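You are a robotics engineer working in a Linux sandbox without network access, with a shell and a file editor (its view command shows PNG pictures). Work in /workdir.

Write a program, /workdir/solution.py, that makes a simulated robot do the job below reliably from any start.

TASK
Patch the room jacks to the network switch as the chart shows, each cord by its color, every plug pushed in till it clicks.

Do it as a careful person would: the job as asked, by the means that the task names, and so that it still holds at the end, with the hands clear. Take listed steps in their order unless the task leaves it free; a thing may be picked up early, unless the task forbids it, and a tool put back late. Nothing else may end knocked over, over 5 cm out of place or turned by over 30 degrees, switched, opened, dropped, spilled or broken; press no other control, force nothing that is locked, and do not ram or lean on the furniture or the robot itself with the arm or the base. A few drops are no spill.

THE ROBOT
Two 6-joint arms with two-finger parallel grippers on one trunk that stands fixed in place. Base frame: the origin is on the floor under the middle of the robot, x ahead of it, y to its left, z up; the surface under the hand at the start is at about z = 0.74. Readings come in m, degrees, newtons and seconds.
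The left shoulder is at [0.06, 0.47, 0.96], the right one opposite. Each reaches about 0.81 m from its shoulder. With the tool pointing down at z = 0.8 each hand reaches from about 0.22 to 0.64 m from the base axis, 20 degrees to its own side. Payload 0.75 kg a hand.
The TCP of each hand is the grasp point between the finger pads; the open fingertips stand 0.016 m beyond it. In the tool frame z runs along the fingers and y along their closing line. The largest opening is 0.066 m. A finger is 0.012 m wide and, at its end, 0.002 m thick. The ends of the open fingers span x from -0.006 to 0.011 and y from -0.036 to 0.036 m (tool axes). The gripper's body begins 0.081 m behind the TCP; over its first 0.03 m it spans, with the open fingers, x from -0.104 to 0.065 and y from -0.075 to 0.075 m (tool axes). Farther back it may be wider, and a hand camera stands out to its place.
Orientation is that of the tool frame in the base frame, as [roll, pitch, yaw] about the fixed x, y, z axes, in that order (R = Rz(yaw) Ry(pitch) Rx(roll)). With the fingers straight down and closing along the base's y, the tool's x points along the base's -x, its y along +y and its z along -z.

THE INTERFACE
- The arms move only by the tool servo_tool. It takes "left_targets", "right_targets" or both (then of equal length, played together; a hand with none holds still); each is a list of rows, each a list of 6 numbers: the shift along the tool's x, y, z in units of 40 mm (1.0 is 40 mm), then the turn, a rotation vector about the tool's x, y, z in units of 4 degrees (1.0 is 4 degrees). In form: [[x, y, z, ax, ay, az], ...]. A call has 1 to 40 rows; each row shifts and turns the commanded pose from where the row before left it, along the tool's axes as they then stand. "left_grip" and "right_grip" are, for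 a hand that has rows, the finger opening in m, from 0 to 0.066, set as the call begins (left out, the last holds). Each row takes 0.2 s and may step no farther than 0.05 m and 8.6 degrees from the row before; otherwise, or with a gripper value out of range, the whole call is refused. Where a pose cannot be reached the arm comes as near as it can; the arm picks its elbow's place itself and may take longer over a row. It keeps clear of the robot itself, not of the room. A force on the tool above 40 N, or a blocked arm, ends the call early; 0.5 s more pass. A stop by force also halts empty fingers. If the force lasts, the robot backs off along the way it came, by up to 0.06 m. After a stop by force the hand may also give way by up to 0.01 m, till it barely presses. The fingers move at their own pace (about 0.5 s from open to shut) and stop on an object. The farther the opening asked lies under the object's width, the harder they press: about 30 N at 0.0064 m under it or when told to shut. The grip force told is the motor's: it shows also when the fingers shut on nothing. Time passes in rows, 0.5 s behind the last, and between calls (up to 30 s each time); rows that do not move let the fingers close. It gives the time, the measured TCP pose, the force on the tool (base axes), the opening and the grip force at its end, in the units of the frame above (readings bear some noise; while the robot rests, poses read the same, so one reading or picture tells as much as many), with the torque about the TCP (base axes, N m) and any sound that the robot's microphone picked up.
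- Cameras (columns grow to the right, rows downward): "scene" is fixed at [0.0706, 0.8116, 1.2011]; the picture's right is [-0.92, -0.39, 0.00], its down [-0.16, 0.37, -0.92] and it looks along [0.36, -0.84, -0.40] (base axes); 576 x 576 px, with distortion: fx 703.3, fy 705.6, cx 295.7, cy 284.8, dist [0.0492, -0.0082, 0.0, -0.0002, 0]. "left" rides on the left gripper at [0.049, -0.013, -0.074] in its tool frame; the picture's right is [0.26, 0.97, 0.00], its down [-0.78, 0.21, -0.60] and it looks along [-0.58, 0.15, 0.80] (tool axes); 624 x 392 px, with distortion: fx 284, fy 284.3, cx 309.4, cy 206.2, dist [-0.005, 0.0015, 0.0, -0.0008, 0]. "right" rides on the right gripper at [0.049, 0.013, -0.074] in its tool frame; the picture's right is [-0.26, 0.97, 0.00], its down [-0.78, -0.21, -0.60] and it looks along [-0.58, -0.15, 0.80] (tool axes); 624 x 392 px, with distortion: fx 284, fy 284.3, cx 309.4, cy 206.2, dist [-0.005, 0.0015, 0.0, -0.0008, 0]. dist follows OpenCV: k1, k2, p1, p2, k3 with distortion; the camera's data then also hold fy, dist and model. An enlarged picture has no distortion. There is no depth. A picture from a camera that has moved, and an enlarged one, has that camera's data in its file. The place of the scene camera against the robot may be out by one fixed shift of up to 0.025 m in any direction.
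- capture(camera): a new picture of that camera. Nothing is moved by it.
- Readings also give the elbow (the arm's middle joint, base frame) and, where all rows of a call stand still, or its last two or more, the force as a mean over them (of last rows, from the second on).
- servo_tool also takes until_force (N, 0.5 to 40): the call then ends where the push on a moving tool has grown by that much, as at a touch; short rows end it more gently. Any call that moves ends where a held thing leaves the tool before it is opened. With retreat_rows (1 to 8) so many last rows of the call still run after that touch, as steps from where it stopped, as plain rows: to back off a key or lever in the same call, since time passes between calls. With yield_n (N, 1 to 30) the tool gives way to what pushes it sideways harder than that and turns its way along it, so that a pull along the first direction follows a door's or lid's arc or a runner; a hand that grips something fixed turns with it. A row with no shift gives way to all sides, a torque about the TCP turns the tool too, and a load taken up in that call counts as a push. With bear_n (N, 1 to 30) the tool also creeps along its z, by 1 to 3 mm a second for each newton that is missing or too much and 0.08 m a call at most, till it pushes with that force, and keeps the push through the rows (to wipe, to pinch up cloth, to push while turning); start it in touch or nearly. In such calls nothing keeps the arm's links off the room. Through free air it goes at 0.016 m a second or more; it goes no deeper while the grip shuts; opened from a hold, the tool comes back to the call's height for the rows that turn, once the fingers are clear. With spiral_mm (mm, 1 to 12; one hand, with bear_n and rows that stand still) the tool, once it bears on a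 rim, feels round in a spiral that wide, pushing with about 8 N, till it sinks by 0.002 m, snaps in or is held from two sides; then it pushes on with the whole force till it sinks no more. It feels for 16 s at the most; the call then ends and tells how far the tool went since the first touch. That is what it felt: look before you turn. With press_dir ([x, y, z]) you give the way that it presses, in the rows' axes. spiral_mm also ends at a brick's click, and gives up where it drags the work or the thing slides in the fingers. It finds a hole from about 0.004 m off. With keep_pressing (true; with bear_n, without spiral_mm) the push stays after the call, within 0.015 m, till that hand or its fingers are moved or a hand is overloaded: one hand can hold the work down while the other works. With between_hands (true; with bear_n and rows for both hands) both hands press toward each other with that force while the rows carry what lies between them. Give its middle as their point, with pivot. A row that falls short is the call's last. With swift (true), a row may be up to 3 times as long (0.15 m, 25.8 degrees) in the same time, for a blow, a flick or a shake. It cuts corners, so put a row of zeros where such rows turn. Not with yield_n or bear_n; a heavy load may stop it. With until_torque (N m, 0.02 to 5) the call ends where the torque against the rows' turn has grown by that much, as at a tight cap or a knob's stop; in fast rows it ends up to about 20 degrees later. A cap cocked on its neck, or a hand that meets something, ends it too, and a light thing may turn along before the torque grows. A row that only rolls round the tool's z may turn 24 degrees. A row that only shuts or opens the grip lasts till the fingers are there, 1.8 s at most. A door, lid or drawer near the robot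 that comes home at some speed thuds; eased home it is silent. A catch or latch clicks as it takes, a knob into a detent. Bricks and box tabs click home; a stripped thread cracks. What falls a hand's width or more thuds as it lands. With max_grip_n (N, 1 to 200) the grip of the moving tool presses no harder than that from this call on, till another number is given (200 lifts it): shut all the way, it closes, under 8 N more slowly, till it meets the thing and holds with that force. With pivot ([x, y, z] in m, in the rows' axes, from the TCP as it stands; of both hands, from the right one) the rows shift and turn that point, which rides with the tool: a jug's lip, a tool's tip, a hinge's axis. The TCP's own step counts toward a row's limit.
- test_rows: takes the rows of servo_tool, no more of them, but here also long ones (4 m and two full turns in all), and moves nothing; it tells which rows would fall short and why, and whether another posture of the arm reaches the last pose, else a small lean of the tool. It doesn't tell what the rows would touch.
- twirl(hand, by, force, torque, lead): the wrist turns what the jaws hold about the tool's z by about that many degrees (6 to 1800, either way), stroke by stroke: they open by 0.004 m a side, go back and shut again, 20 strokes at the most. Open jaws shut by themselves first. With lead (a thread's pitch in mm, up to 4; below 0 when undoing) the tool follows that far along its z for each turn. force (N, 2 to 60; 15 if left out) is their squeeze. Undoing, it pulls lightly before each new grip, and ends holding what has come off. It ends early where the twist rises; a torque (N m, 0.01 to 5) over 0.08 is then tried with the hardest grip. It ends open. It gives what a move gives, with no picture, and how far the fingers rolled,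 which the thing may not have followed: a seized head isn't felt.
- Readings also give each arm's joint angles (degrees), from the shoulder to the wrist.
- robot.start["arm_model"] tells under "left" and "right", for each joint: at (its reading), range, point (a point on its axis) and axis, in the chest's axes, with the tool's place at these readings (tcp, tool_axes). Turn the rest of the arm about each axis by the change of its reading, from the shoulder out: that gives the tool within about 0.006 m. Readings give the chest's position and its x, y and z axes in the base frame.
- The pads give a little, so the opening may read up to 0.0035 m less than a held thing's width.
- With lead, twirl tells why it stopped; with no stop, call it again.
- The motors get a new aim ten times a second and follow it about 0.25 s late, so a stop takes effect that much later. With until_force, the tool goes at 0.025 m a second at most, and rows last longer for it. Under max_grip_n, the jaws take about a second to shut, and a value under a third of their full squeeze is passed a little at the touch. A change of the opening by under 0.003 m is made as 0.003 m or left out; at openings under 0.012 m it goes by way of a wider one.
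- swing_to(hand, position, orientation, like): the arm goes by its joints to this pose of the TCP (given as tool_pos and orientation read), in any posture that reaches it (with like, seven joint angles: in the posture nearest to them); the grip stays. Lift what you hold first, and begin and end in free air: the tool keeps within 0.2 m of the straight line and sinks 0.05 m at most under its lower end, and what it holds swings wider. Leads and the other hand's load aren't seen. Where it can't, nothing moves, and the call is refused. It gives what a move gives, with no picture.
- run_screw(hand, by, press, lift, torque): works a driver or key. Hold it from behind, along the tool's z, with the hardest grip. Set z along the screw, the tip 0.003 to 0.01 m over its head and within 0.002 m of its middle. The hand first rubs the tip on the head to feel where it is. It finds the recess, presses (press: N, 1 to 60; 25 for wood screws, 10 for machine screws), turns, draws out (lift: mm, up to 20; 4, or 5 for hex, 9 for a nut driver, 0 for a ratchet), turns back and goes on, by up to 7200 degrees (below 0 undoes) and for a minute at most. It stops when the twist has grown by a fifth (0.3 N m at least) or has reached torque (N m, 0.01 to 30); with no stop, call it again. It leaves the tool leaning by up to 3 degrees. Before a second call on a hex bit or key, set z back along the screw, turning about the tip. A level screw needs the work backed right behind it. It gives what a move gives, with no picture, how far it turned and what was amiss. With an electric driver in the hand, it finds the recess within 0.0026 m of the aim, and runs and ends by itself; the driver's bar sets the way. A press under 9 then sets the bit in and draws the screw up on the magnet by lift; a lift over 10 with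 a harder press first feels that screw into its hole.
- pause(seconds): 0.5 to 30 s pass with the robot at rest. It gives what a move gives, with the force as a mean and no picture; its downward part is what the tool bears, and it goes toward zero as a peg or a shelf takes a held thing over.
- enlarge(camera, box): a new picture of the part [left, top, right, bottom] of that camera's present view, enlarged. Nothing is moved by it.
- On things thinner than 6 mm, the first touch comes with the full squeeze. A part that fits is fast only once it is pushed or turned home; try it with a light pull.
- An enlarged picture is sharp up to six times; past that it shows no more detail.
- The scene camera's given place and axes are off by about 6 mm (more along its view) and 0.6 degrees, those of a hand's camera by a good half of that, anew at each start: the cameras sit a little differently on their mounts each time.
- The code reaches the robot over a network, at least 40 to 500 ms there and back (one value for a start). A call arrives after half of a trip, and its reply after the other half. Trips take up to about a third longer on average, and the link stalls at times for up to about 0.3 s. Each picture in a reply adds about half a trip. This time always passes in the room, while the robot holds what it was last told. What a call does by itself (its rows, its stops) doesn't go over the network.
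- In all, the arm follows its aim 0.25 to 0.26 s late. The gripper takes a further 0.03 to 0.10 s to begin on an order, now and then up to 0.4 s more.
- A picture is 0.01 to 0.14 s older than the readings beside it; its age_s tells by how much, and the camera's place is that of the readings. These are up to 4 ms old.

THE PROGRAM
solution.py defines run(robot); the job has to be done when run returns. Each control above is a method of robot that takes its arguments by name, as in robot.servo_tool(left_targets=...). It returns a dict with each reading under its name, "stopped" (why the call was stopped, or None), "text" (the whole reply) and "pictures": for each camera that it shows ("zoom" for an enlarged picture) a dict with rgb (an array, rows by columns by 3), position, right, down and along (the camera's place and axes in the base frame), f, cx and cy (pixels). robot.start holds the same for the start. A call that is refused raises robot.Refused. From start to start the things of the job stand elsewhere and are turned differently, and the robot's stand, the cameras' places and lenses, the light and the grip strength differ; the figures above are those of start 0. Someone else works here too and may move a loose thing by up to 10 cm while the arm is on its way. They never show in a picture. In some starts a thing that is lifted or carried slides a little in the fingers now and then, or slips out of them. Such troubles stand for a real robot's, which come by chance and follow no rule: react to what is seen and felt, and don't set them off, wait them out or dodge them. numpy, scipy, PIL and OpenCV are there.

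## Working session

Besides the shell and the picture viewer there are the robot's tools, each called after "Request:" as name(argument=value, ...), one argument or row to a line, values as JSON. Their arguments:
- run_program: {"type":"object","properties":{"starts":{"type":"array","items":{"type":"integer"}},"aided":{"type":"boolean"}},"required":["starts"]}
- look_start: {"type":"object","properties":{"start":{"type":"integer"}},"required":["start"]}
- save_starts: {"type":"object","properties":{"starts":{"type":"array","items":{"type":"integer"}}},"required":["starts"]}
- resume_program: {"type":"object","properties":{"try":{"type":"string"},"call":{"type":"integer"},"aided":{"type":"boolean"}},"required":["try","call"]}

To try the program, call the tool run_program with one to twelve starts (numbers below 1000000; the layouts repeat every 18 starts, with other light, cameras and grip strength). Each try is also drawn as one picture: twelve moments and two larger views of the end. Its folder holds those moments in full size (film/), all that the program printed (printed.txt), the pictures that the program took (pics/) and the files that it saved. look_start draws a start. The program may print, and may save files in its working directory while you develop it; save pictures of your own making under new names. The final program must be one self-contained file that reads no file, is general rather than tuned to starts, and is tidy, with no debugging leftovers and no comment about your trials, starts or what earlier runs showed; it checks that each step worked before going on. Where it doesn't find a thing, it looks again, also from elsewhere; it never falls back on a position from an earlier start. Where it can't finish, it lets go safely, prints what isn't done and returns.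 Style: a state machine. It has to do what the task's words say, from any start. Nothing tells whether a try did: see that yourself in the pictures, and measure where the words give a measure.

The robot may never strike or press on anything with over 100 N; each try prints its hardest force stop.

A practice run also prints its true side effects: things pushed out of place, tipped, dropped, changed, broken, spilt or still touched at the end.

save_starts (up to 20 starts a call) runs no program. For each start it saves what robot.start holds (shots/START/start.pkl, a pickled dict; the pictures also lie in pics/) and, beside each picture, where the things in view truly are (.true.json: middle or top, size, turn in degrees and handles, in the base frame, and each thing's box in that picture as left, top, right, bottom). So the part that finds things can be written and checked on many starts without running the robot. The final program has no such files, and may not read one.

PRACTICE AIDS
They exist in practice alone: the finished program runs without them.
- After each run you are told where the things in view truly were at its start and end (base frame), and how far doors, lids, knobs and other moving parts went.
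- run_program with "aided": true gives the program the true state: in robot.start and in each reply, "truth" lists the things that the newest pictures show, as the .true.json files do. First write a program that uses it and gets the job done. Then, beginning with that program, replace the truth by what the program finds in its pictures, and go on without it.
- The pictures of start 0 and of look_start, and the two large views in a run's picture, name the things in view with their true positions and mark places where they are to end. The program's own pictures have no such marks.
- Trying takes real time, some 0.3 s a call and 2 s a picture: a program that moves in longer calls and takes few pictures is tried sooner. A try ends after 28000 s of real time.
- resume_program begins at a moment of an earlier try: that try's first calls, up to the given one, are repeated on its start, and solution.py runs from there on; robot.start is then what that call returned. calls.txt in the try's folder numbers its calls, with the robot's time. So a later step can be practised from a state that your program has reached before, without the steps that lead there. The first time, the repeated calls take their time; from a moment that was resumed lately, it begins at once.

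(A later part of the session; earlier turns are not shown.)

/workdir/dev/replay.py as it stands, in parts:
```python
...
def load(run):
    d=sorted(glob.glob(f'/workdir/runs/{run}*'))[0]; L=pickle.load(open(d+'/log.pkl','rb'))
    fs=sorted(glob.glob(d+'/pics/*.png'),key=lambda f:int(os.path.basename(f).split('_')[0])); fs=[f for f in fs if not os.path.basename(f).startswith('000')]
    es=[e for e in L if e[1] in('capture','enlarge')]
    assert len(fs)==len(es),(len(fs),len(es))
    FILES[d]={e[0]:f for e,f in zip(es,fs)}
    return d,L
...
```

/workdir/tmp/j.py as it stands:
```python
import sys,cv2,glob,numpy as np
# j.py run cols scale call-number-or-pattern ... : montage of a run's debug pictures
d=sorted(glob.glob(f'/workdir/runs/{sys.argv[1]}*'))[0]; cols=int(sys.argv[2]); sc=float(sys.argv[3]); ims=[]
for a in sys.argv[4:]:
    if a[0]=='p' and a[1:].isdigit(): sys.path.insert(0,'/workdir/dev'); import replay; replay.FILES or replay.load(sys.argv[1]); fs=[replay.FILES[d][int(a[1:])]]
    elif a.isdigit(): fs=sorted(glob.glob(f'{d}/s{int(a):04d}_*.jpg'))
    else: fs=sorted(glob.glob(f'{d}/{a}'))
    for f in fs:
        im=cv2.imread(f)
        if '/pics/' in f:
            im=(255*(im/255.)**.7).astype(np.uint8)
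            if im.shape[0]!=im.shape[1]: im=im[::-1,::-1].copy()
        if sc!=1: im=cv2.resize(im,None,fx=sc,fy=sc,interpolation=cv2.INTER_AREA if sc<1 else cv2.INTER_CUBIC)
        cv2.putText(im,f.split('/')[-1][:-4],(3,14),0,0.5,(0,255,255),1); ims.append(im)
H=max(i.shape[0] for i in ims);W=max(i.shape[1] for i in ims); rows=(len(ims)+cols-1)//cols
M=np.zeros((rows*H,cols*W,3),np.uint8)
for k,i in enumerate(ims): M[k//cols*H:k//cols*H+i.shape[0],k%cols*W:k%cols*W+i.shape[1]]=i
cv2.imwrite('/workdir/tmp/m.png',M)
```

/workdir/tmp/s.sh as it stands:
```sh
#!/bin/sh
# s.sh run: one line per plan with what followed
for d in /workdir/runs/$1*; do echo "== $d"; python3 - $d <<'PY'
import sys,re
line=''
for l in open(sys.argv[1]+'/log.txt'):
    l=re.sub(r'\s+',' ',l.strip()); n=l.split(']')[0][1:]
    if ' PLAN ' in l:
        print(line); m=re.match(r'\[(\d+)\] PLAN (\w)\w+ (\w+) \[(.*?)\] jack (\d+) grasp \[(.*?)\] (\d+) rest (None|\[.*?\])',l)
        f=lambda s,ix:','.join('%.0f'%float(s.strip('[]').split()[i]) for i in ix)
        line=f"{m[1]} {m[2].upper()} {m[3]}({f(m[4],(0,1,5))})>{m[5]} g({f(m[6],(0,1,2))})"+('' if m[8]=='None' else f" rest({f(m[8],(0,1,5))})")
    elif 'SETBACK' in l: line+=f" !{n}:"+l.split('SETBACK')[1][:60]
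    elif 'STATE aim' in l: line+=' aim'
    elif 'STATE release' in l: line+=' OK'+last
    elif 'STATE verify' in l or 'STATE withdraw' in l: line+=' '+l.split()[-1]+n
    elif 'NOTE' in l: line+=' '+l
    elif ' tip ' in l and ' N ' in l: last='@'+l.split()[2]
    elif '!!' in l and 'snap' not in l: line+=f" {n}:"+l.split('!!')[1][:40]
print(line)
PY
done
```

```bash
cd /workdir; tmp/s.sh 024; ls runs | tail -20; ls runs/024_start19 | head -20; du -sh runs; df -h /workdir | tail -1
```

```text
== /workdir/runs/024_start18

42 L green(-34,-99,61)>7 g(-22,-18,0) !60: carry the panel is not in sight
81 L red(-60,89,-53)>1 g(-0,-18,0) !98: carry the panel is not in sight
119 L red(-67,179,-5)>1 g(8,-25,0) aim OK@18
173 L red(-76,49,-34)>8 g(-0,-18,0) aim aim OK@18
242 L green(-68,-78,17)>7 g(-0,-32,0) aim 274: ['stopped in row 3 (left hand): the for 275: ['stopped in row 4 (left hand): the for 276: ['stopped in row 4 (left hand): the for 277: ['stopped in row 5 (left hand): the for 278: ['stopped in row 4 (left hand): the for !278: push the plug doesn't click
298 L green(-90,-139,-12)>7 g(-0,-25,0) !315: carry the panel is not in sight
333 L green(-102,-95,-19)>7 g(-0,-38,0) aim OK@22
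386 L green(-92,26,69)>3 g(-0,-25,0) aim OK@14
435 R blue(-208,-84,114)>6 g(-0,-18,0) rest(-130,-60,89)
463 L blue(-127,-61,89)>6 g(-0,-18,0) !481: carry the panel is not in sight
495 L blue(-58,21,18)>6 g(-0,-25,0) aim aim aim aim aim !583: aim the jack is not in sight
600 L yellow(-198,-0,-79)>5 g(-0,-18,0) aim aim aim aim aim aim !718: enter the plug doesn't enter
735 L yellow(-71,-12,-13)>5 g(-0,-25,0)
== /workdir/runs/024_start19

40 L green(-26,-81,81)>7 g(-24,0,0) rest(-100,-60,56)
73 L green(-67,-73,43)>7 g(-0,-32,0) aim OK@14
124 L red(-47,52,-119)>1 g(-0,32,180) rest(-115,100,-119)
155 L green(-68,9,63)>3 g(-0,-25,0) aim aim OK@22
224 L red(-85,88,-115)>1 g(8,-18,0) aim OK@22
275 L red(-79,22,-86)>8 g(8,-25,0) aim OK@18
324 L blue(-139,-44,91)>6 g(-0,-25,0) !341: carry the panel is not in sight
358 L blue(-84,-118,9)>6 g(-0,-32,0) aim OK@10
402 L blue(-186,54,84)>0 g(-0,-18,0) !419: carry the panel is not in sight
435 L blue(-108,111,44)>0 g(-0,-25,0) aim aim OK@22
500 L yellow(-251,-12,-98)>5 g(-0,-25,0) aim aim aim OK@18
581 L yellow(-176,-4,-131)>10 g(-0,-38,0) !587: take the plug is not where it was
599 L yellow(-184,-8,-135)>10 g(-0,-32,0) !610: lift the fingers missed the plug
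622 L yellow(-197,-25,-137)>10 g(-0,-38,0) !628: take the plug is not where it was
641 L yellow(-203,-26,-138)>10 g(-0,-32,0) !647: take the plug is not where it was
660 L yellow(-204,-30,-138)>10 g(-0,-25,0) 675: ['stopped in row 25 (left hand): the fo !675: carry the left arm's move was cut short 676: ['stopped in row 9 (left hand): the for !676: recover the left arm's move was cut short
685 L yellow(-52,-132,-62)>10 g(28,-32,0) !699: carry the plug sits badly in the fingers
710 L yellow(-103,-174,-76)>10 g(-0,-38,0) aim aim
== /workdir/runs/024_start20

42 L red(-23,12,-84)>1 g(28,-18,-0) aim aim aim OK@18
127 R green(-63,-108,109)>7 g(-16,-25,-0) aim !148: aim the jack is not in sight
216 L red(-81,68,-63)>8 g(-0,-18,0) rest(-115,-40,-38)
290 R red(-111,-39,-56)>8 g(-0,-18,0) aim !313: aim the jack is not in sight
375 R red(-69,-130,-53)>8 g(-0,-25,0) !390: carry the plug sits badly in the fingers
447 R red(-91,-140,-57)>8 g(-0,-32,0) !465: carry the panel is not in sight
527 R red(-65,-41,-37)>8 g(-0,-18,0) aim !555: aim the jack is not in sight
611 R red(-88,-114,-54)>8 g(-0,-25,0) !626: carry the plug sits badly in the fingers
679 R red(-115,-133,-59)>8 g(-0,-32,0) aim aim aim aim
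== /workdir/runs/024_start24

41 L green(-56,-46,84)>7 g(-8,-18,0) aim aim aim OK@18
129 L green(-95,-27,67)>3 g(-0,-25,0) aim OK@18
200 L red(-70,56,-114)>1 g(-0,0,0) rest(-115,140,-114)
249 L red(-94,109,-114)>1 g(8,-25,0) aim OK@26
321 L red(-108,42,-88)>8 g(-0,-32,0) !340: carry the panel is not in sight
375 L red(-93,-134,-61)>8 g(-0,-25,0) !390: carry the plug sits badly in the fingers
425 L red(-131,-92,-72)>8 g(-0,-18,0) !440: carry the plug sits badly in the fingers
478 L red(-115,-110,-69)>8 g(-0,-25,0) !482: take the plug is not where it was
516 L red(-113,-107,-64)>8 g(-0,-18,0) !523: take the plug is not where it was
557 R red(-113,-107,-65)>8 g(-0,0,0) rest(-115,-140,-40) !560: take the plug is not where it was
594 L red(-114,-112,-66)>8 g(-0,-25,0) !597: take the plug is not where it was
631 R red(-114,-107,-64)>8 g(15,0,0) rest(-115,-140,-39) !634: take the plug is not where it was
668 L red(-114,-111,-69)>8 g(-8,-32,-0) !671: take the plug is not where it was
708 R red(-111,-110,-69)>8 g(24,0,0) rest(-70,-20,-19)
017_start12
017_start13
017_start14
017_start15
017_start16
017_start17
017_start9
018_start0
019_start0
020_start0
021_start0
022_start0
023_start1
023_start2
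023_start3
023_start4
024_start18
024_start19
024_start20
024_start24
calls.txt
film
film.png
log.pkl
log.txt
pics
printed.txt
s0026_scan.jpg
s0027_plug.jpg
s0028_plug.jpg
s0029_plug.jpg
s0030_plug.jpg
s0031_plug.jpg
s0033_scan.jpg
s0034_plug.jpg
s0035_plug.jpg
s0036_plug.jpg
s0038_scan.jpg
s0039_plug.jpg
s0040_plug.jpg
1.5G	runs
/dev/vda        252G  2.9G   79G   4% /
```

View /workdir/start0/pics/000_scene.png

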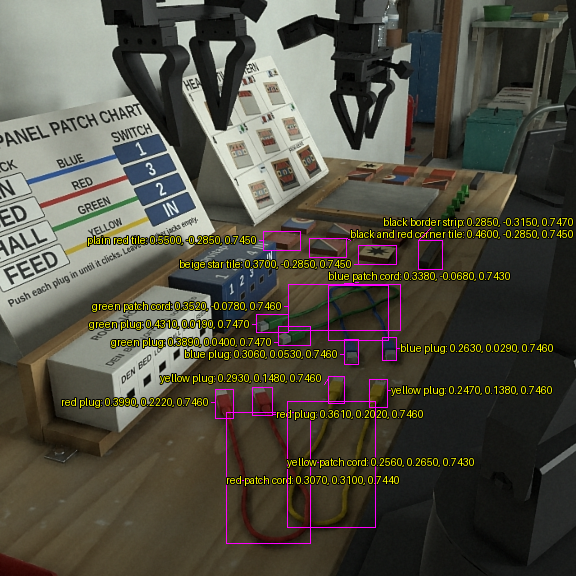

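```bash
cd /workdir; ls runs/024_start18/*nopanel* runs/024_start19/*nopanel* runs/024_start20/*nopanel* | head -40; python3 tmp/j.py 024_start18 2 1.3 60 98 315 481
```

```text
runs/024_start18/s0022_nopanel.jpg
runs/024_start18/s0060_nopanel.jpg
runs/024_start18/s0098_nopanel.jpg
runs/024_start18/s0315_nopanel.jpg
runs/024_start18/s0481_nopanel.jpg
runs/024_start19/s0341_nopanel.jpg
runs/024_start19/s0419_nopanel.jpg
runs/024_start19/s0618_nopanel.jpg
runs/024_start19/s0633_nopanel.jpg
runs/024_start19/s0655_nopanel.jpg
runs/024_start19/s0680_nopanel.jpg
runs/024_start19/s0683_nopanel.jpg
runs/024_start19/s0708_nopanel.jpg
runs/024_start20/s0465_nopanel.jpg
```

View /workdir/tmp/m.png

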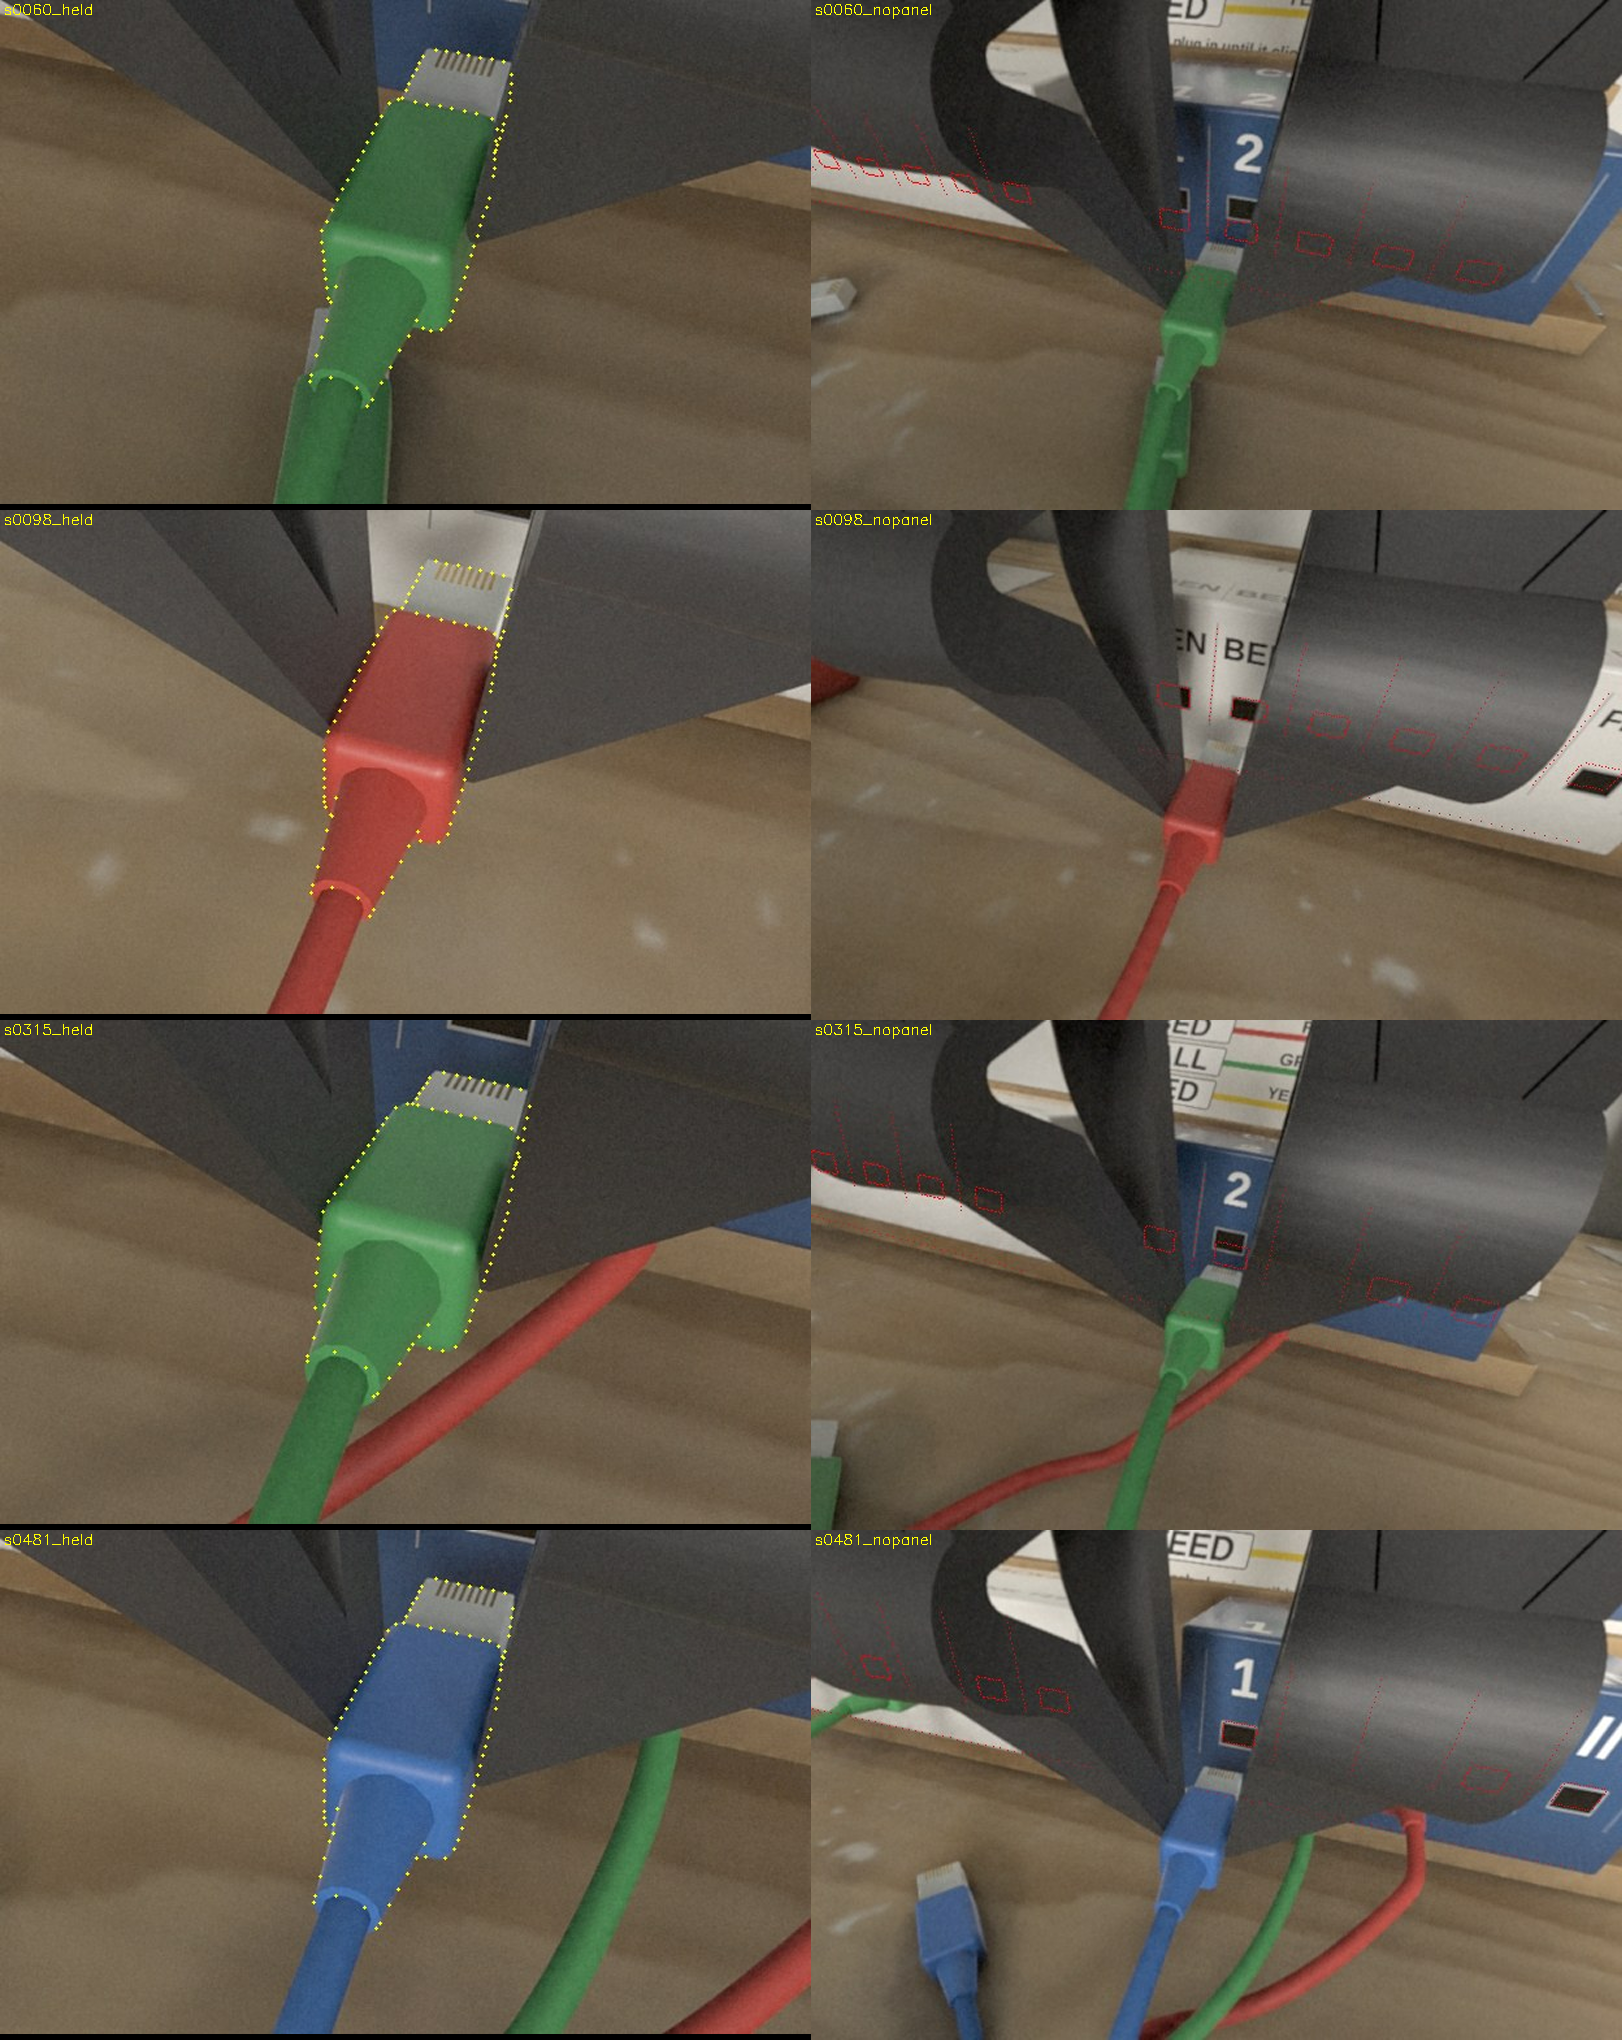

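```bash
cd /workdir; grep -h -E "tip|STATE (aim|release)|  jack" runs/024_start19/log.txt | sed 's/  */ /g' | head -90
```

```text
[90] STATE aim
[93] jack [-0.2 -0.8 -0.1 -0.3 -0.3 0.2] 0.96 161
[96] jack [-0.7 -0.4 0.6 -0.1 -0.4 -0.1] 0.96 151
[100] jack [ 0.8 -0.2 -0.6 0. -0.7 -0. ] 0.96 164
[100] tip before [-8.3 0.8 0.6 0.2 0.1 0.1] [ 0. -1. -1.] False
[101] tip in [ 1.4 -0.3 1. -0.1 0.1 -0. ] [-2. 1. 0.] False
[102] tip 3 N [ 2.2 -0.2 1.1 -0.2 -0. -0.1] [-14. 11. 6.] False
[103] tip 6 N [ 5.5 -0.1 0.9 0. -0.2 0. ] [-17. 13. 5.] False
[104] tip 10 N [ 8.7 -0.3 1.1 0.1 -0.2 -0.1] [-22. 13. 4.] False
[105] tip 14 N [10.8 -0.5 1. 0.2 -0.2 -0.5] [-24. 10. 3.] True
[105] STATE release
[172] STATE aim
[175] jack [-0.2 0.3 -1.4 -0. 0.3 0.5] 0.86 91
[178] jack [-0.5 -0.4 1.4 -0.2 0.5 -0. ] 0.98 93
[182] jack [-0.3 -1. 0.2 0. -0.3 -0.2] 0.97 104
[182] tip before [-6.9 1.6 -0.2 0.4 0.2 0.4] [-0. 1. -3.] True
[183] tip in [ 1.5 -0.5 0.2 0.2 -0.1 -0.2] [-1. 0. 1.] False
[184] tip 3 N [ 2.7 0. 0.1 -0. -0.3 -0.1] [-9. 3. 5.] False
[185] tip 6 N [ 3.5 0.3 0.1 0. -0.1 -0.4] [-12. 4. 4.] False
[186] tip 8 N [ 4. 0.3 0.1 -0.1 -0. -0.3] [-15. 5. 4.] False
[188] STATE aim
[192] jack [ 0.7 1. -0.5 -0.3 1.1 -0.5] 0.96 124
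[195] jack [-0.5 -0.3 0.1 0.1 0.6 0.1] 0.98 87
[199] jack [ 0.1 -0.2 0.1 -0.2 0.2 -0.1] 0.96 102
[199] tip before [-7. 0.2 -0. 0.4 -0.1 0.2] [ 3. -2. -2.] False
[200] tip in [ 2.5 -0.4 0.5 -0.2 0.1 0.2] [-3. 1. 1.] False
[201] tip 3 N [ 3.7 -0.6 0.3 -0.2 -0. 0.2] [-15. 8. 7.] False
[202] tip 6 N [ 5.5 -0.6 0.4 -0. 0.1 -0.1] [-16. 6. 6.] False
[203] tip 10 N [ 7.4 -0.5 0.3 -0.1 -0. -0.3] [-20. 6. 6.] False
[204] tip 14 N [ 9. -0.6 0.3 -0.1 -0.1 -0.2] [-24. 6. 7.] False
[205] tip 18 N [11.4 -0.7 0.6 0.1 -0.1 -0.5] [-27. 6. 7.] False
[206] tip 22 N [12.8 -0.4 0.5 0.2 0.1 -0.6] [-29. 6. 5.] True
[206] STATE release
[241] STATE aim
[244] jack [ 1. 0.2 -0.6 -0.1 -1.4 -0.4] 1.0 95
[247] jack [ 0.3 0.1 -0.3 -0.1 -1. 0.2] 1.0 105
[251] jack [-0.2 -0.4 0.1 -0.2 -0.5 -0.1] 0.96 82
[251] tip before [-6.5 1.3 -1.4 0.1 -0. 0.4] [-6. 4. -2.] True
[252] tip in [ 2.3 -0. 0.5 -0. 0.2 -0.2] [-0. -0. -0.] False
[253] tip 3 N [ 2.9 -0.2 0.6 -0.1 0. -0.3] [-11. 2. 4.] False
[254] tip 6 N [ 5.2 -0.2 0.6 -0.1 0.1 -0.4] [-18. 5. 2.] False
[255] tip 10 N [ 6.1 0.1 0.5 -0.1 -0.1 0. ] [-18. 3. 2.] False
[256] tip 14 N [ 8.3 -0.2 0.6 -0. -0.1 -0.1] [-23. 3. 4.] False
[257] tip 18 N [ 9.4 0.1 0.5 0. -0.2 -0.2] [-30. 5. 3.] False
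[258] tip 22 N [12.4 -0.1 0.2 0.1 -0.4 -0.5] [-33. 5. 1.] True
[258] STATE release
[292] STATE aim
[295] jack [ 2.4 0.9 -0.2 -0.4 -0.4 0.5] 0.91 123
[298] jack [ 0.1 0.3 -0.7 0.3 -0.7 0.2] 0.84 117
[302] jack [ 0.3 0.2 0.7 -0. -0.7 0.1] 0.92 118
[302] tip before [-7.2 -1.1 -1.2 -0.2 -0.1 -0.1] [ 1. -2. -2.] True
[303] tip in [ 0.9 -1.4 -0.2 0.2 0.2 0.1] [-13. 15. -0.] False
[304] tip 3 N [ 2. -1.2 -0.3 -0. 0.2 0.2] [-13. 11. 5.] False
[305] tip 6 N [ 4.5 -0.8 -0.3 -0.1 -0.2 0. ] [-11. 6. 5.] False
[306] tip 10 N [ 5.4 -1.1 -0.4 -0. -0.2 -0.2] [-21. 12. 4.] False
[307] tip 14 N [ 6.8 -1.1 -0.3 0.1 -0.2 -0.4] [-25. 13. 4.] False
[308] tip 18 N [10.6 -1.3 -0.1 0.1 -0.5 -0.5] [-25. 9. 2.] True
[308] STATE release
[375] STATE aim
[378] jack [ 1.3 0. -0. -0.4 1. 0.2] 0.75 90
[381] jack [-0.9 0.3 1. 0.4 0.2 0.5] 0.71 98
[385] jack [-0.1 -0.3 -0.5 0. -0.1 0. ] 0.65 97
[385] tip before [-9.1 -1. -0.9 -0.1 0.1 -0.1] [-4. 3. -3.] True
[386] tip in [ 3.7 -1.3 1.5 0.1 0.1 0.1] [-4. 1. 0.] False
[387] tip 3 N [ 4.9 -1. 1.7 0.2 -0.1 -0.1] [-16. 10. 5.] False
[388] tip 10 N [ 9.4 -0.9 1.6 -0.1 -0.5 -0.2] [-15. 3. 4.] True
[388] STATE release
[452] STATE aim
[455] jack [ 0.7 0.1 -0.1 -0.7 1.6 -0.6] 0.96 72
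[458] jack [ 0.5 0.1 0.5 0. 1.4 -0.1] 0.98 92
[462] jack [-0.5 0.1 -0. -0.2 0.6 -0. ] 0.74 37
[462] tip before [-4.8 -0.1 2.6 0.4 -0.4 0.1] [ 2. -2. 0.] True
[463] tip in [-2. 0.4 -4. 0.3 0.9 0.7] [-8. 2. 2.] False
[464] tip 3 N [-2.1 0.3 -4.2 0.3 0.8 0.5] [-8. -1. 4.] False
[465] tip 6 N [-2. 0.2 -4.3 0.3 0.8 0.3] [-9. -0. 3.] False
[466] tip 8 N [-2. 0.2 -4.4 0.2 0.8 0.4] [-18. 3. 3.] False
[468] STATE aim
[472] jack [-2.8 -0.4 2. 0.2 1. 0.2] 0.7 60
[475] jack [ 0.1 -0.2 -0.5 -0.1 -0.1 -0. ] 0.86 60
[479] jack [ 0.1 -0. -0.2 0. -0.7 -0. ] 0.93 62
[479] tip before [-8.4 -0.9 -1.8 0.4 0.5 0.1] [-2. 1. -3.] False
[480] tip in [ 1.8 0.5 0.7 -0.1 -0. -0.2] [ 3. -2. -0.] False
[481] tip 3 N [ 3.3 0.1 0.7 0.1 0.1 -0.3] [-12. 2. 3.] False
[482] tip 6 N [ 4.8 -0.1 0.7 -0. 0.1 0. ] [-18. 4. 2.] False
[483] tip 10 N [ 7.1 -0. 0.6 -0. -0.1 -0.1] [-17. 3. 2.] False
[484] tip 14 N [ 8.7 -0.2 0.5 -0.1 -0.1 -0.2] [-24. 3. 4.] False
[485] tip 18 N [ 9.4 -0.2 0.5 0.1 -0.1 -0.5] [-27. 3. 3.] False
[486] tip 22 N [12.2 -0.2 0.4 -0.1 -0.4 -0.5] [-25. 3. 3.] True
[486] STATE release
[517] STATE aim
```

```bash
cd /workdir; python3 tmp/j.py 024_start19 4 0.75 's00[89]*_jack.jpg' 's01[78]*_jack.jpg' 's01*_blocked.jpg' 's05[2-4]*_blocked.jpg'; cat runs/024_start19/printed.txt | tail -5; tail -3 runs/024_start19/calls.txt; ls -la --time-style=full-iso runs/024_start*/log.txt runs/024_start*/film.png
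```

```text
    reply = self.robot.servo_tool(**{self.name + "_targets": rows[first:first + 40]}, **options)
  File "solution.py", line 31, in call
    if _STATE["n"] >= _STATE["most"] or _time.time() - _STATE["began"] > _STATE["seconds"]: raise SystemError("call budget")
                                                                                            ^^^^^^^^^^^^^^^^^^^^^^^^^^^^^^^^
SystemError: call budget
748 915.0 s servo_tool
749 915.0 s capture
750 915.2 s enlarge
-rw-r--r-- 1 agent agent 1097059 1970-01-01 00:00:00.000000000 +0000 runs/024_start18/film.png
-rw-r--r-- 1 agent agent   60432 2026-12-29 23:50:11.144564914 +0000 runs/024_start18/log.txt
-rw-r--r-- 1 agent agent 1172546 1970-01-01 00:00:00.000000000 +0000 runs/024_start19/film.png
-rw-r--r-- 1 agent agent   61558 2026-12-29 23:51:22.415052890 +0000 runs/024_start19/log.txt
-rw-r--r-- 1 agent agent 1032278 1970-01-01 00:00:00.000000000 +0000 runs/024_start20/film.png
-rw-r--r-- 1 agent agent   64656 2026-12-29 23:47:36.669081251 +0000 runs/024_start20/log.txt
-rw-r--r-- 1 agent agent 1189284 1970-01-01 00:00:00.000000000 +0000 runs/024_start24/film.png
-rw-r--r-- 1 agent agent   68560 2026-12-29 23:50:52.475051796 +0000 runs/024_start24/log.txt
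```

View /workdir/tmp/m.png

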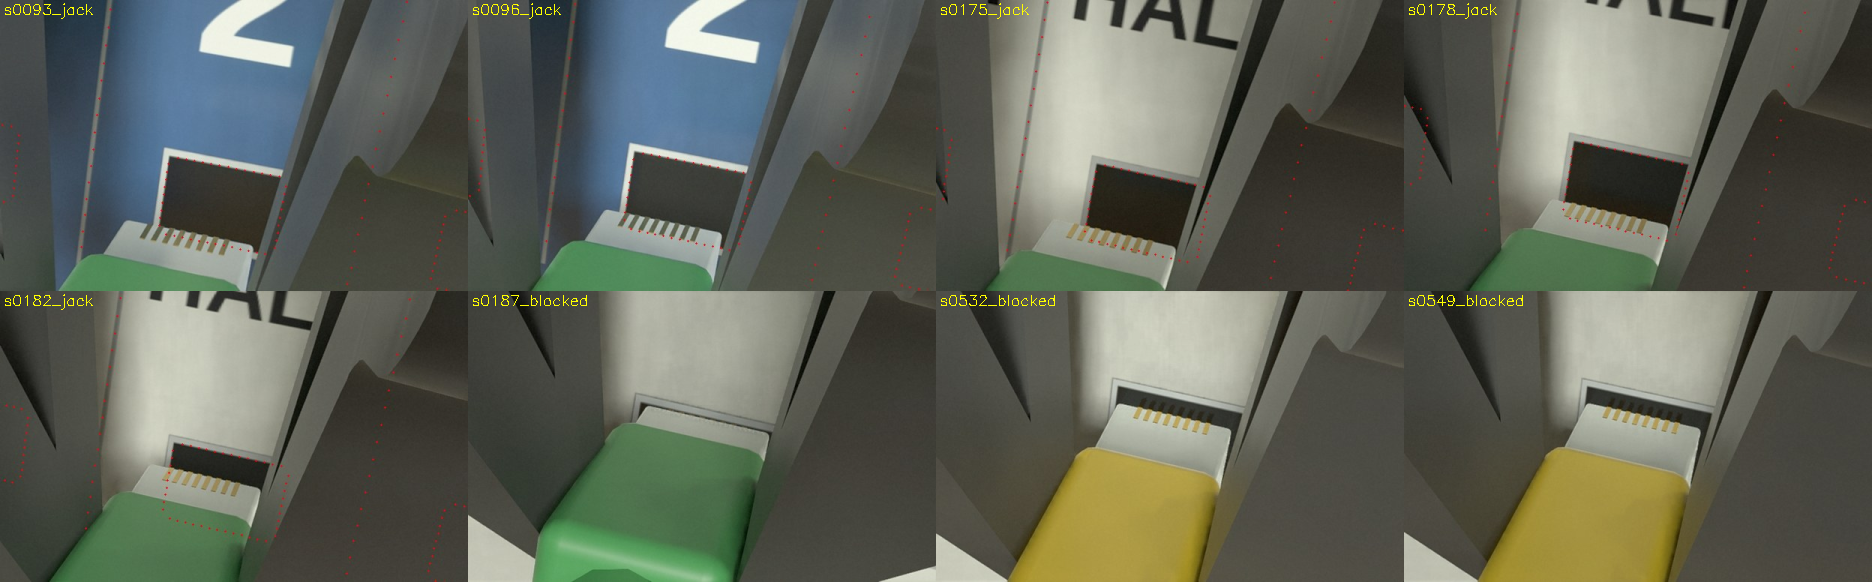

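```bash
cd /workdir; ls runs/024_start19/*scan* | tr '\n' ' ' | sed 's/runs.024_start19.//g'; python3 tmp/j.py 024_start19 3 1 26 33 38 's02[67]*_scan.jpg' 's048*_scan.jpg' 's049*_scan.jpg' 's057*_scan.jpg' 's058[01]_scan.jpg'
```

```text
s0026_scan.jpg s0033_scan.jpg s0038_scan.jpg s0059_scan.jpg s0066_scan.jpg s0071_scan.jpg s0111_scan.jpg s0117_scan.jpg s0122_scan.jpg s0142_scan.jpg s0148_scan.jpg s0153_scan.jpg s0212_scan.jpg s0217_scan.jpg s0222_scan.jpg s0264_scan.jpg s0268_scan.jpg s0273_scan.jpg s0314_scan.jpg s0317_scan.jpg s0322_scan.jpg s0347_scan.jpg s0350_scan.jpg s0356_scan.jpg s0394_scan.jpg s0396_scan.jpg s0401_scan.jpg s0425_scan.jpg s0429_scan.jpg s0432_scan.jpg s0492_scan.jpg s0494_scan.jpg s0497_scan.jpg s0573_scan.jpg s0577_scan.jpg s0581_scan.jpg s0592_scan.jpg s0595_scan.jpg s0599_scan.jpg s0615_scan.jpg s0618_scan.jpg s0622_scan.jpg s0633_scan.jpg s0636_scan.jpg s0640_scan.jpg s0652_scan.jpg s0655_scan.jpg s0659_scan.jpg s0680_scan.jpg s0683_scan.jpg s0685_scan.jpg s0705_scan.jpg s0708_scan.jpg s0710_scan.jpg 
```

View /workdir/tmp/m.png

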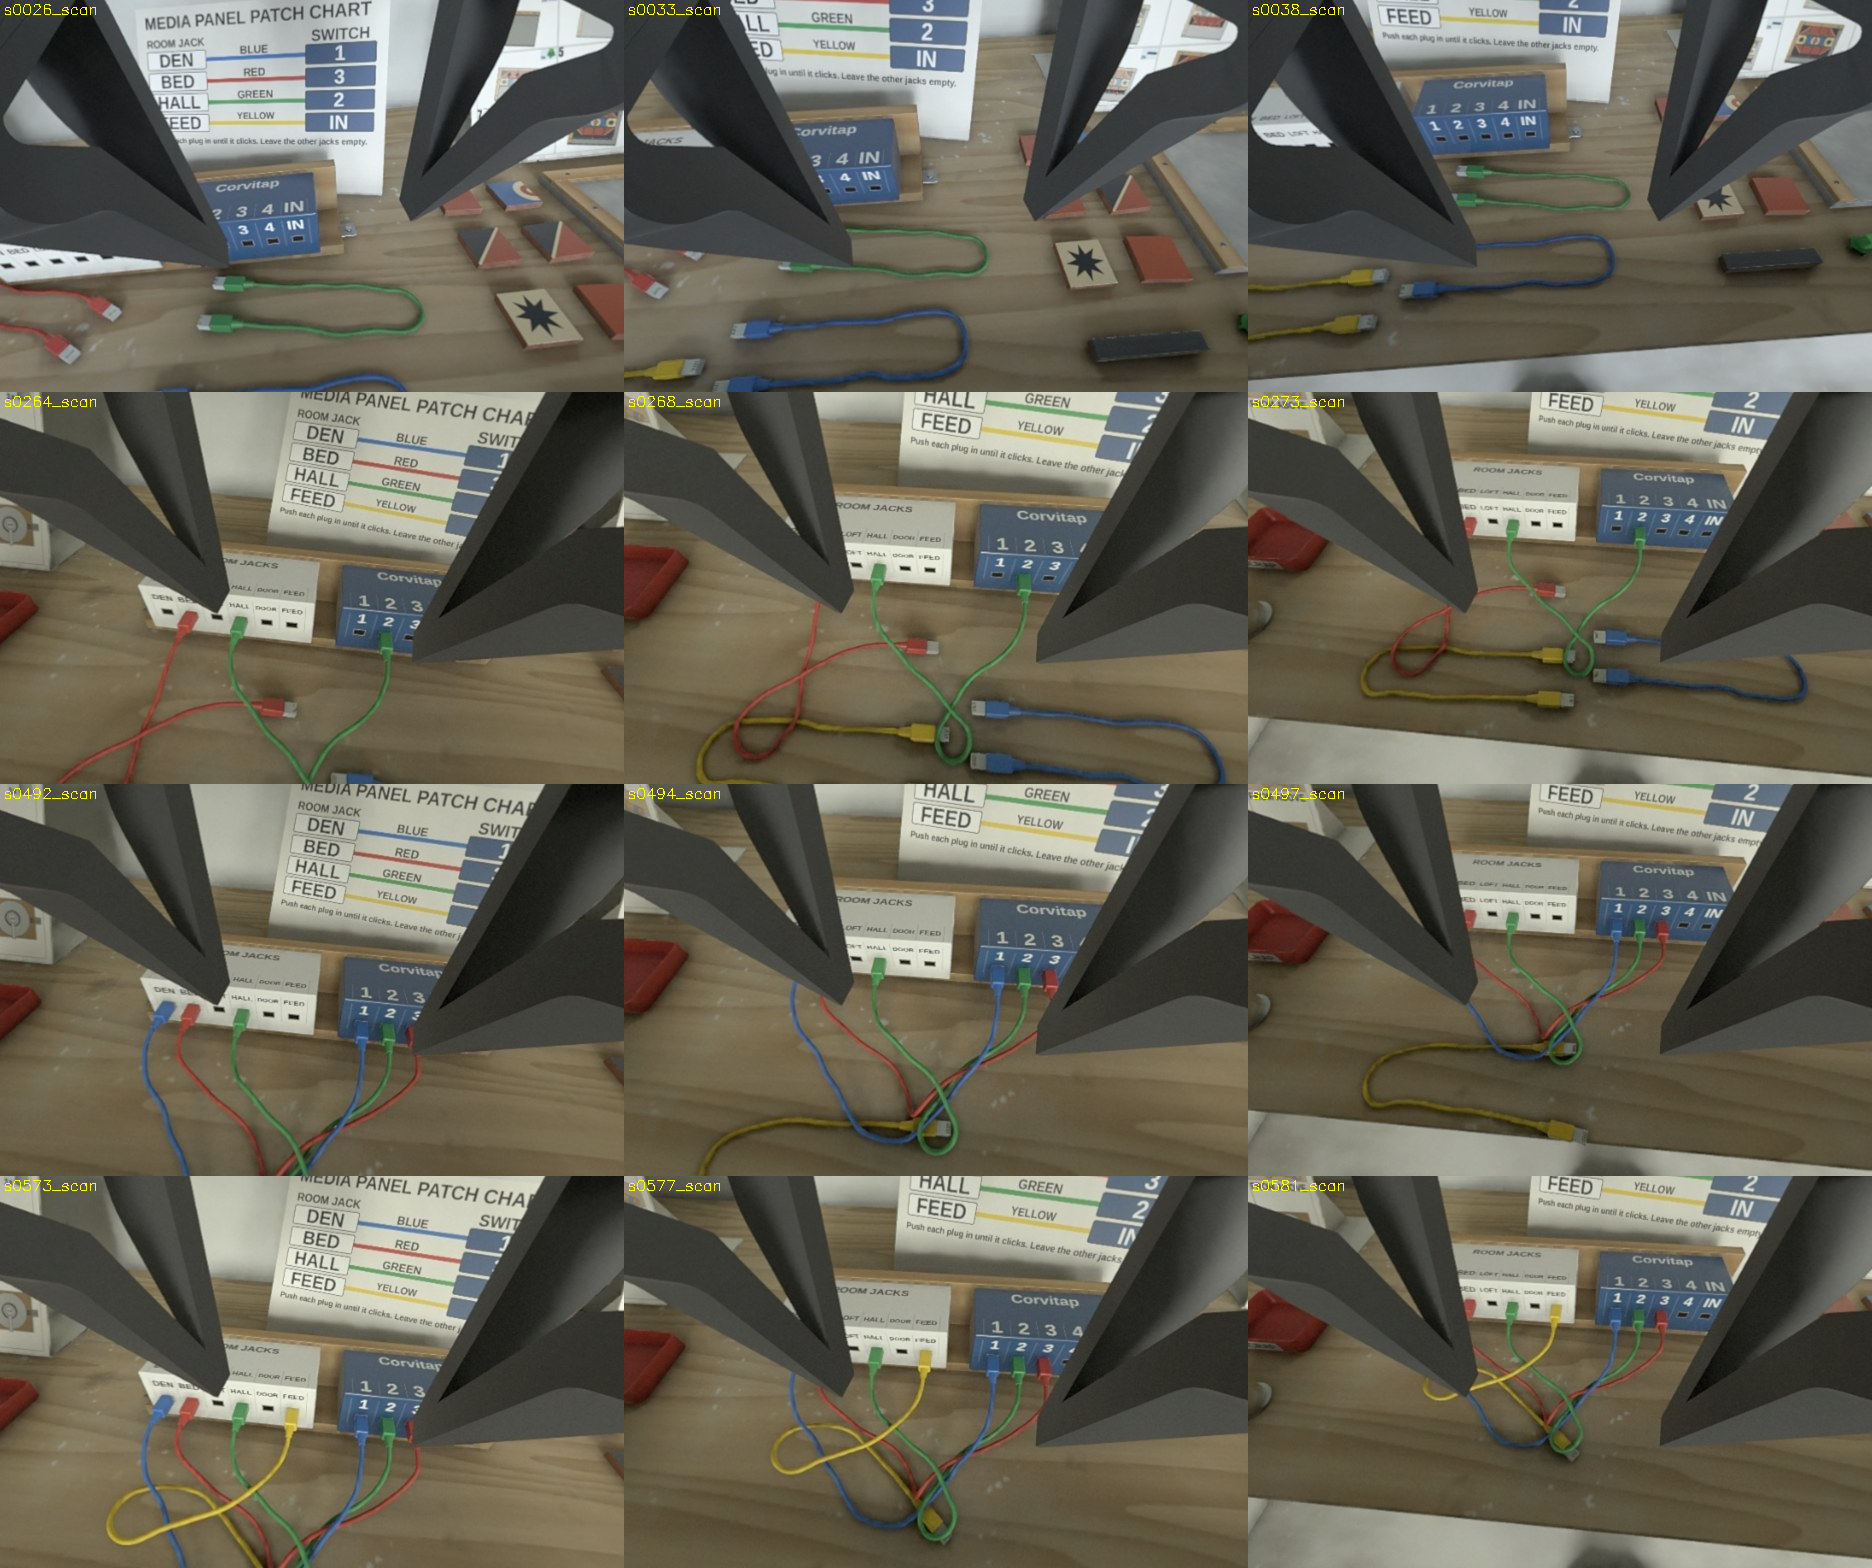

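```bash
cd /workdir; cat tmp/v1.py | head -60; ls shots | tr '\n' ' '; python3 - <<'E'
import json
d=json.load(open('/workdir/shots/0/pics/000_scene.true.json'))
for t in (d if isinstance(d,list) else d.get('things',d)): print(t)
E
```

```text
# offline plan test on the true layouts
import sys,json,pickle,time; sys.path.insert(0,'/workdir/dev')
import main; from main import *
PAN={0:(.466,.125),1:(.516,.175),2:(.466,.025),3:(.516,.125),4:(.516,.025),5:(.466,.025),6:(.416,.125),7:(.416,.175),8:(.466,-.025),9:(.466,.125),10:(.466,.125),11:(.516,.175),12:(.416,.175),13:(.466,-.025),14:(.416,.025),15:(.466,.025),16:(.466,-.025),17:(.516,.175)}
CH={"blue": (0, 6), "red": (1, 8), "green": (3, 7), "yellow": (5, 10)}
def layout(s):
    T={}
    for cam in ('scene','left','right'):
        for t in json.load(open(f'/workdir/shots/{s}/pics/000_{cam}.true.json'))['things']:
            if t['name'].endswith(' plug') and t['name'].split()[0] in CH: T[t['name'],tuple(t['centre'])]=t
    out=[]
    for t in T.values():
        c=t['name'].split()[0]; y=t['yaw']+90; want=95 if c in('blue','green') else -85
        if abs(wrap(y-want))>90: y+=180
        out.append(Plug(c,frame((*t['centre'][:2],LYING_Z),yaw=wrap(y))@frame((0.0116,0,0))))
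    return out
class R: pass
def arms(s):
    r=R(); r.start=pickle.load(open(f'/workdir/shots/{s}/start.pkl','rb')); return [Arm(r,n) for n in('left','right')]
if __name__=='__main__':
  A=arms(0)
  for s in map(int,sys.argv[1:]) if sys.argv[1:] else range(18):
    P=frame((*PAN[s],JACK_Z)); t=Table(A,P,{},[]); t.plugs=layout(s); line=[]; t0=time.time(); n=len(t.plugs)
    while t.plugs:
        p=t.next_plan(CH)
        if not p: line.append('STUCK '+str([(q.colour,rpy(inverse(P)@q.pose)[[0,1,5]]) for q in t.plugs])); break
        g=Rotation.from_matrix((p.grasp.tool@FINGERS_DOWN)[:3,:3]).as_euler('XYZ',degrees=True).round()
        reach=np.linalg.norm(p.arm.wrist(t.at_jack(p.jack,.012)@inverse(p.grasp.held)))
        line.append(f"{p.plug.colour[0]}{p.jack}{p.arm.name[0].upper()}p{-g[1]:.0f}"+(f"r{g[0]:.0f}" if abs(g[0])>1 else '')+(f"~{reach*100:.0f}" if reach>.545 and p.resting is None else '')+('*(%.0f,%.0f,%.0f)'%tuple(rpy(inverse(P)@p.resting)[[0,1,5]]) if p.resting is not None else ''))
        t.plugs=[q for q in t.plugs if q is not p.plug]
        if p.resting is None: t.filled[p.jack]=p.plug.colour
        else: t.plugs.append(Plug(p.plug.colour,p.resting)); t.tried.append(p)
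        if len(line)>18: break
    print(s,n,' '.join(line),f'{time.time()-t0:.0f}s',flush=True)
0 1 10 11 12 13 14 15 16 17 2 3 4 5 6 7 8 9 {'name': 'blue patch cord', 'centre': [0.338, -0.068, 0.743], 'corners': [[0.316, 0.033, 0.746], [0.271, 0.008, 0.746], [0.358, -0.147, 0.742], [0.395, -0.128, 0.742]], 'top_z': 0.746, 'box': [328, 285, 388, 340]}
{'name': 'blue plug', 'centre': [0.263, 0.029, 0.746], 'size': [0.014, 0.013, 0.049], 'yaw': 21.0, 'tilt': 90, 'foot_top_z': [0.74, 0.753], 'box': [382, 337, 396, 360]}
{'name': 'blue plug', 'centre': [0.306, 0.053, 0.746], 'size': [0.014, 0.013, 0.049], 'yaw': 24.0, 'tilt': 90, 'foot_top_z': [0.74, 0.753], 'box': [344, 339, 358, 364]}
{'name': 'red patch cord', 'centre': [0.307, 0.31, 0.744], 'corners': [[0.281, 0.386, 0.743], [0.246, 0.366, 0.746], [0.347, 0.219, 0.746], [0.386, 0.24, 0.746]], 'top_z': 0.747, 'box': [226, 412, 310, 543]}
{'name': 'red plug', 'centre': [0.361, 0.202, 0.746], 'size': [0.014, 0.013, 0.049], 'yaw': -141.0, 'tilt': 90, 'foot_top_z': [0.74, 0.753], 'box': [252, 387, 272, 415]}
{'name': 'red plug', 'centre': [0.399, 0.222, 0.746], 'size': [0.014, 0.013, 0.049], 'yaw': -143.0, 'tilt': 90, 'foot_top_z': [0.74, 0.753], 'box': [215, 389, 233, 418]}
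{'name': 'green patch cord', 'centre': [0.352, -0.078, 0.746], 'corners': [[0.378, 0.021, 0.748], [0.298, -0.15, 0.744], [0.329, -0.16, 0.745], [0.42, -0.001, 0.746]], 'top_z': 0.748, 'box': [288, 284, 400, 330]}
{'name': 'green plug', 'centre': [0.389, 0.04, 0.747], 'size': [0.014, 0.013, 0.049], 'yaw': -29.0, 'tilt': 88, 'foot_top_z': [0.74, 0.754], 'box': [278, 326, 310, 345]}
{'name': 'green plug', 'centre': [0.431, 0.019, 0.747], 'size': [0.014, 0.013, 0.049], 'yaw': -29.0, 'tilt': 90, 'foot_top_z': [0.74, 0.753], 'box': [256, 314, 288, 332]}
{'name': 'yellow patch cord', 'centre': [0.256, 0.265, 0.743], 'corners': [[0.266, 0.346, 0.742], [0.228, 0.346, 0.742], [0.245, 0.161, 0.746], [0.29, 0.171, 0.746]], 'top_z': 0.746, 'box': [287, 401, 375, 527]}
{'name': 'yellow plug', 'centre': [0.247, 0.138, 0.746], 'size': [0.014, 0.013, 0.049], 'yaw': -176.0, 'tilt': 90, 'foot_top_z': [0.74, 0.753], 'box': [369, 379, 387, 407]}
{'name': 'yellow plug', 'centre': [0.293, 0.148, 0.746], 'size': [0.014, 0.013, 0.049], 'yaw': -170.0, 'tilt': 90, 'foot_top_z': [0.74, 0.753], 'box': [328, 376, 344, 403]}
{'name': 'beige star tile', 'centre': [0.37, -0.285, 0.745], 'size': [0.052, 0.052, 0.011], 'yaw': -89.0, 'tilt': 0, 'foot_top_z': [0.74, 0.751], 'box': [358, 245, 396, 264]}
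{'name': 'black and red corner tile', 'centre': [0.46, -0.285, 0.745], 'size': [0.052, 0.052, 0.011], 'yaw': -88.0, 'tilt': 0, 'foot_top_z': [0.74, 0.751], 'box': [309, 238, 346, 257]}
{'name': 'black border strip', 'centre': [0.285, -0.315, 0.747], 'size': [0.108, 0.018, 0.014], 'yaw': -90.0, 'tilt': 0, 'foot_top_z': [0.74, 0.754], 'box': [418, 240, 442, 269]}
{'name': 'plain red tile', 'centre': [0.55, -0.285, 0.745], 'size': [0.052, 0.052, 0.011], 'yaw': -2.0, 'tilt': 0, 'foot_top_z': [0.74, 0.751], 'box': [263, 231, 300, 250]}
```

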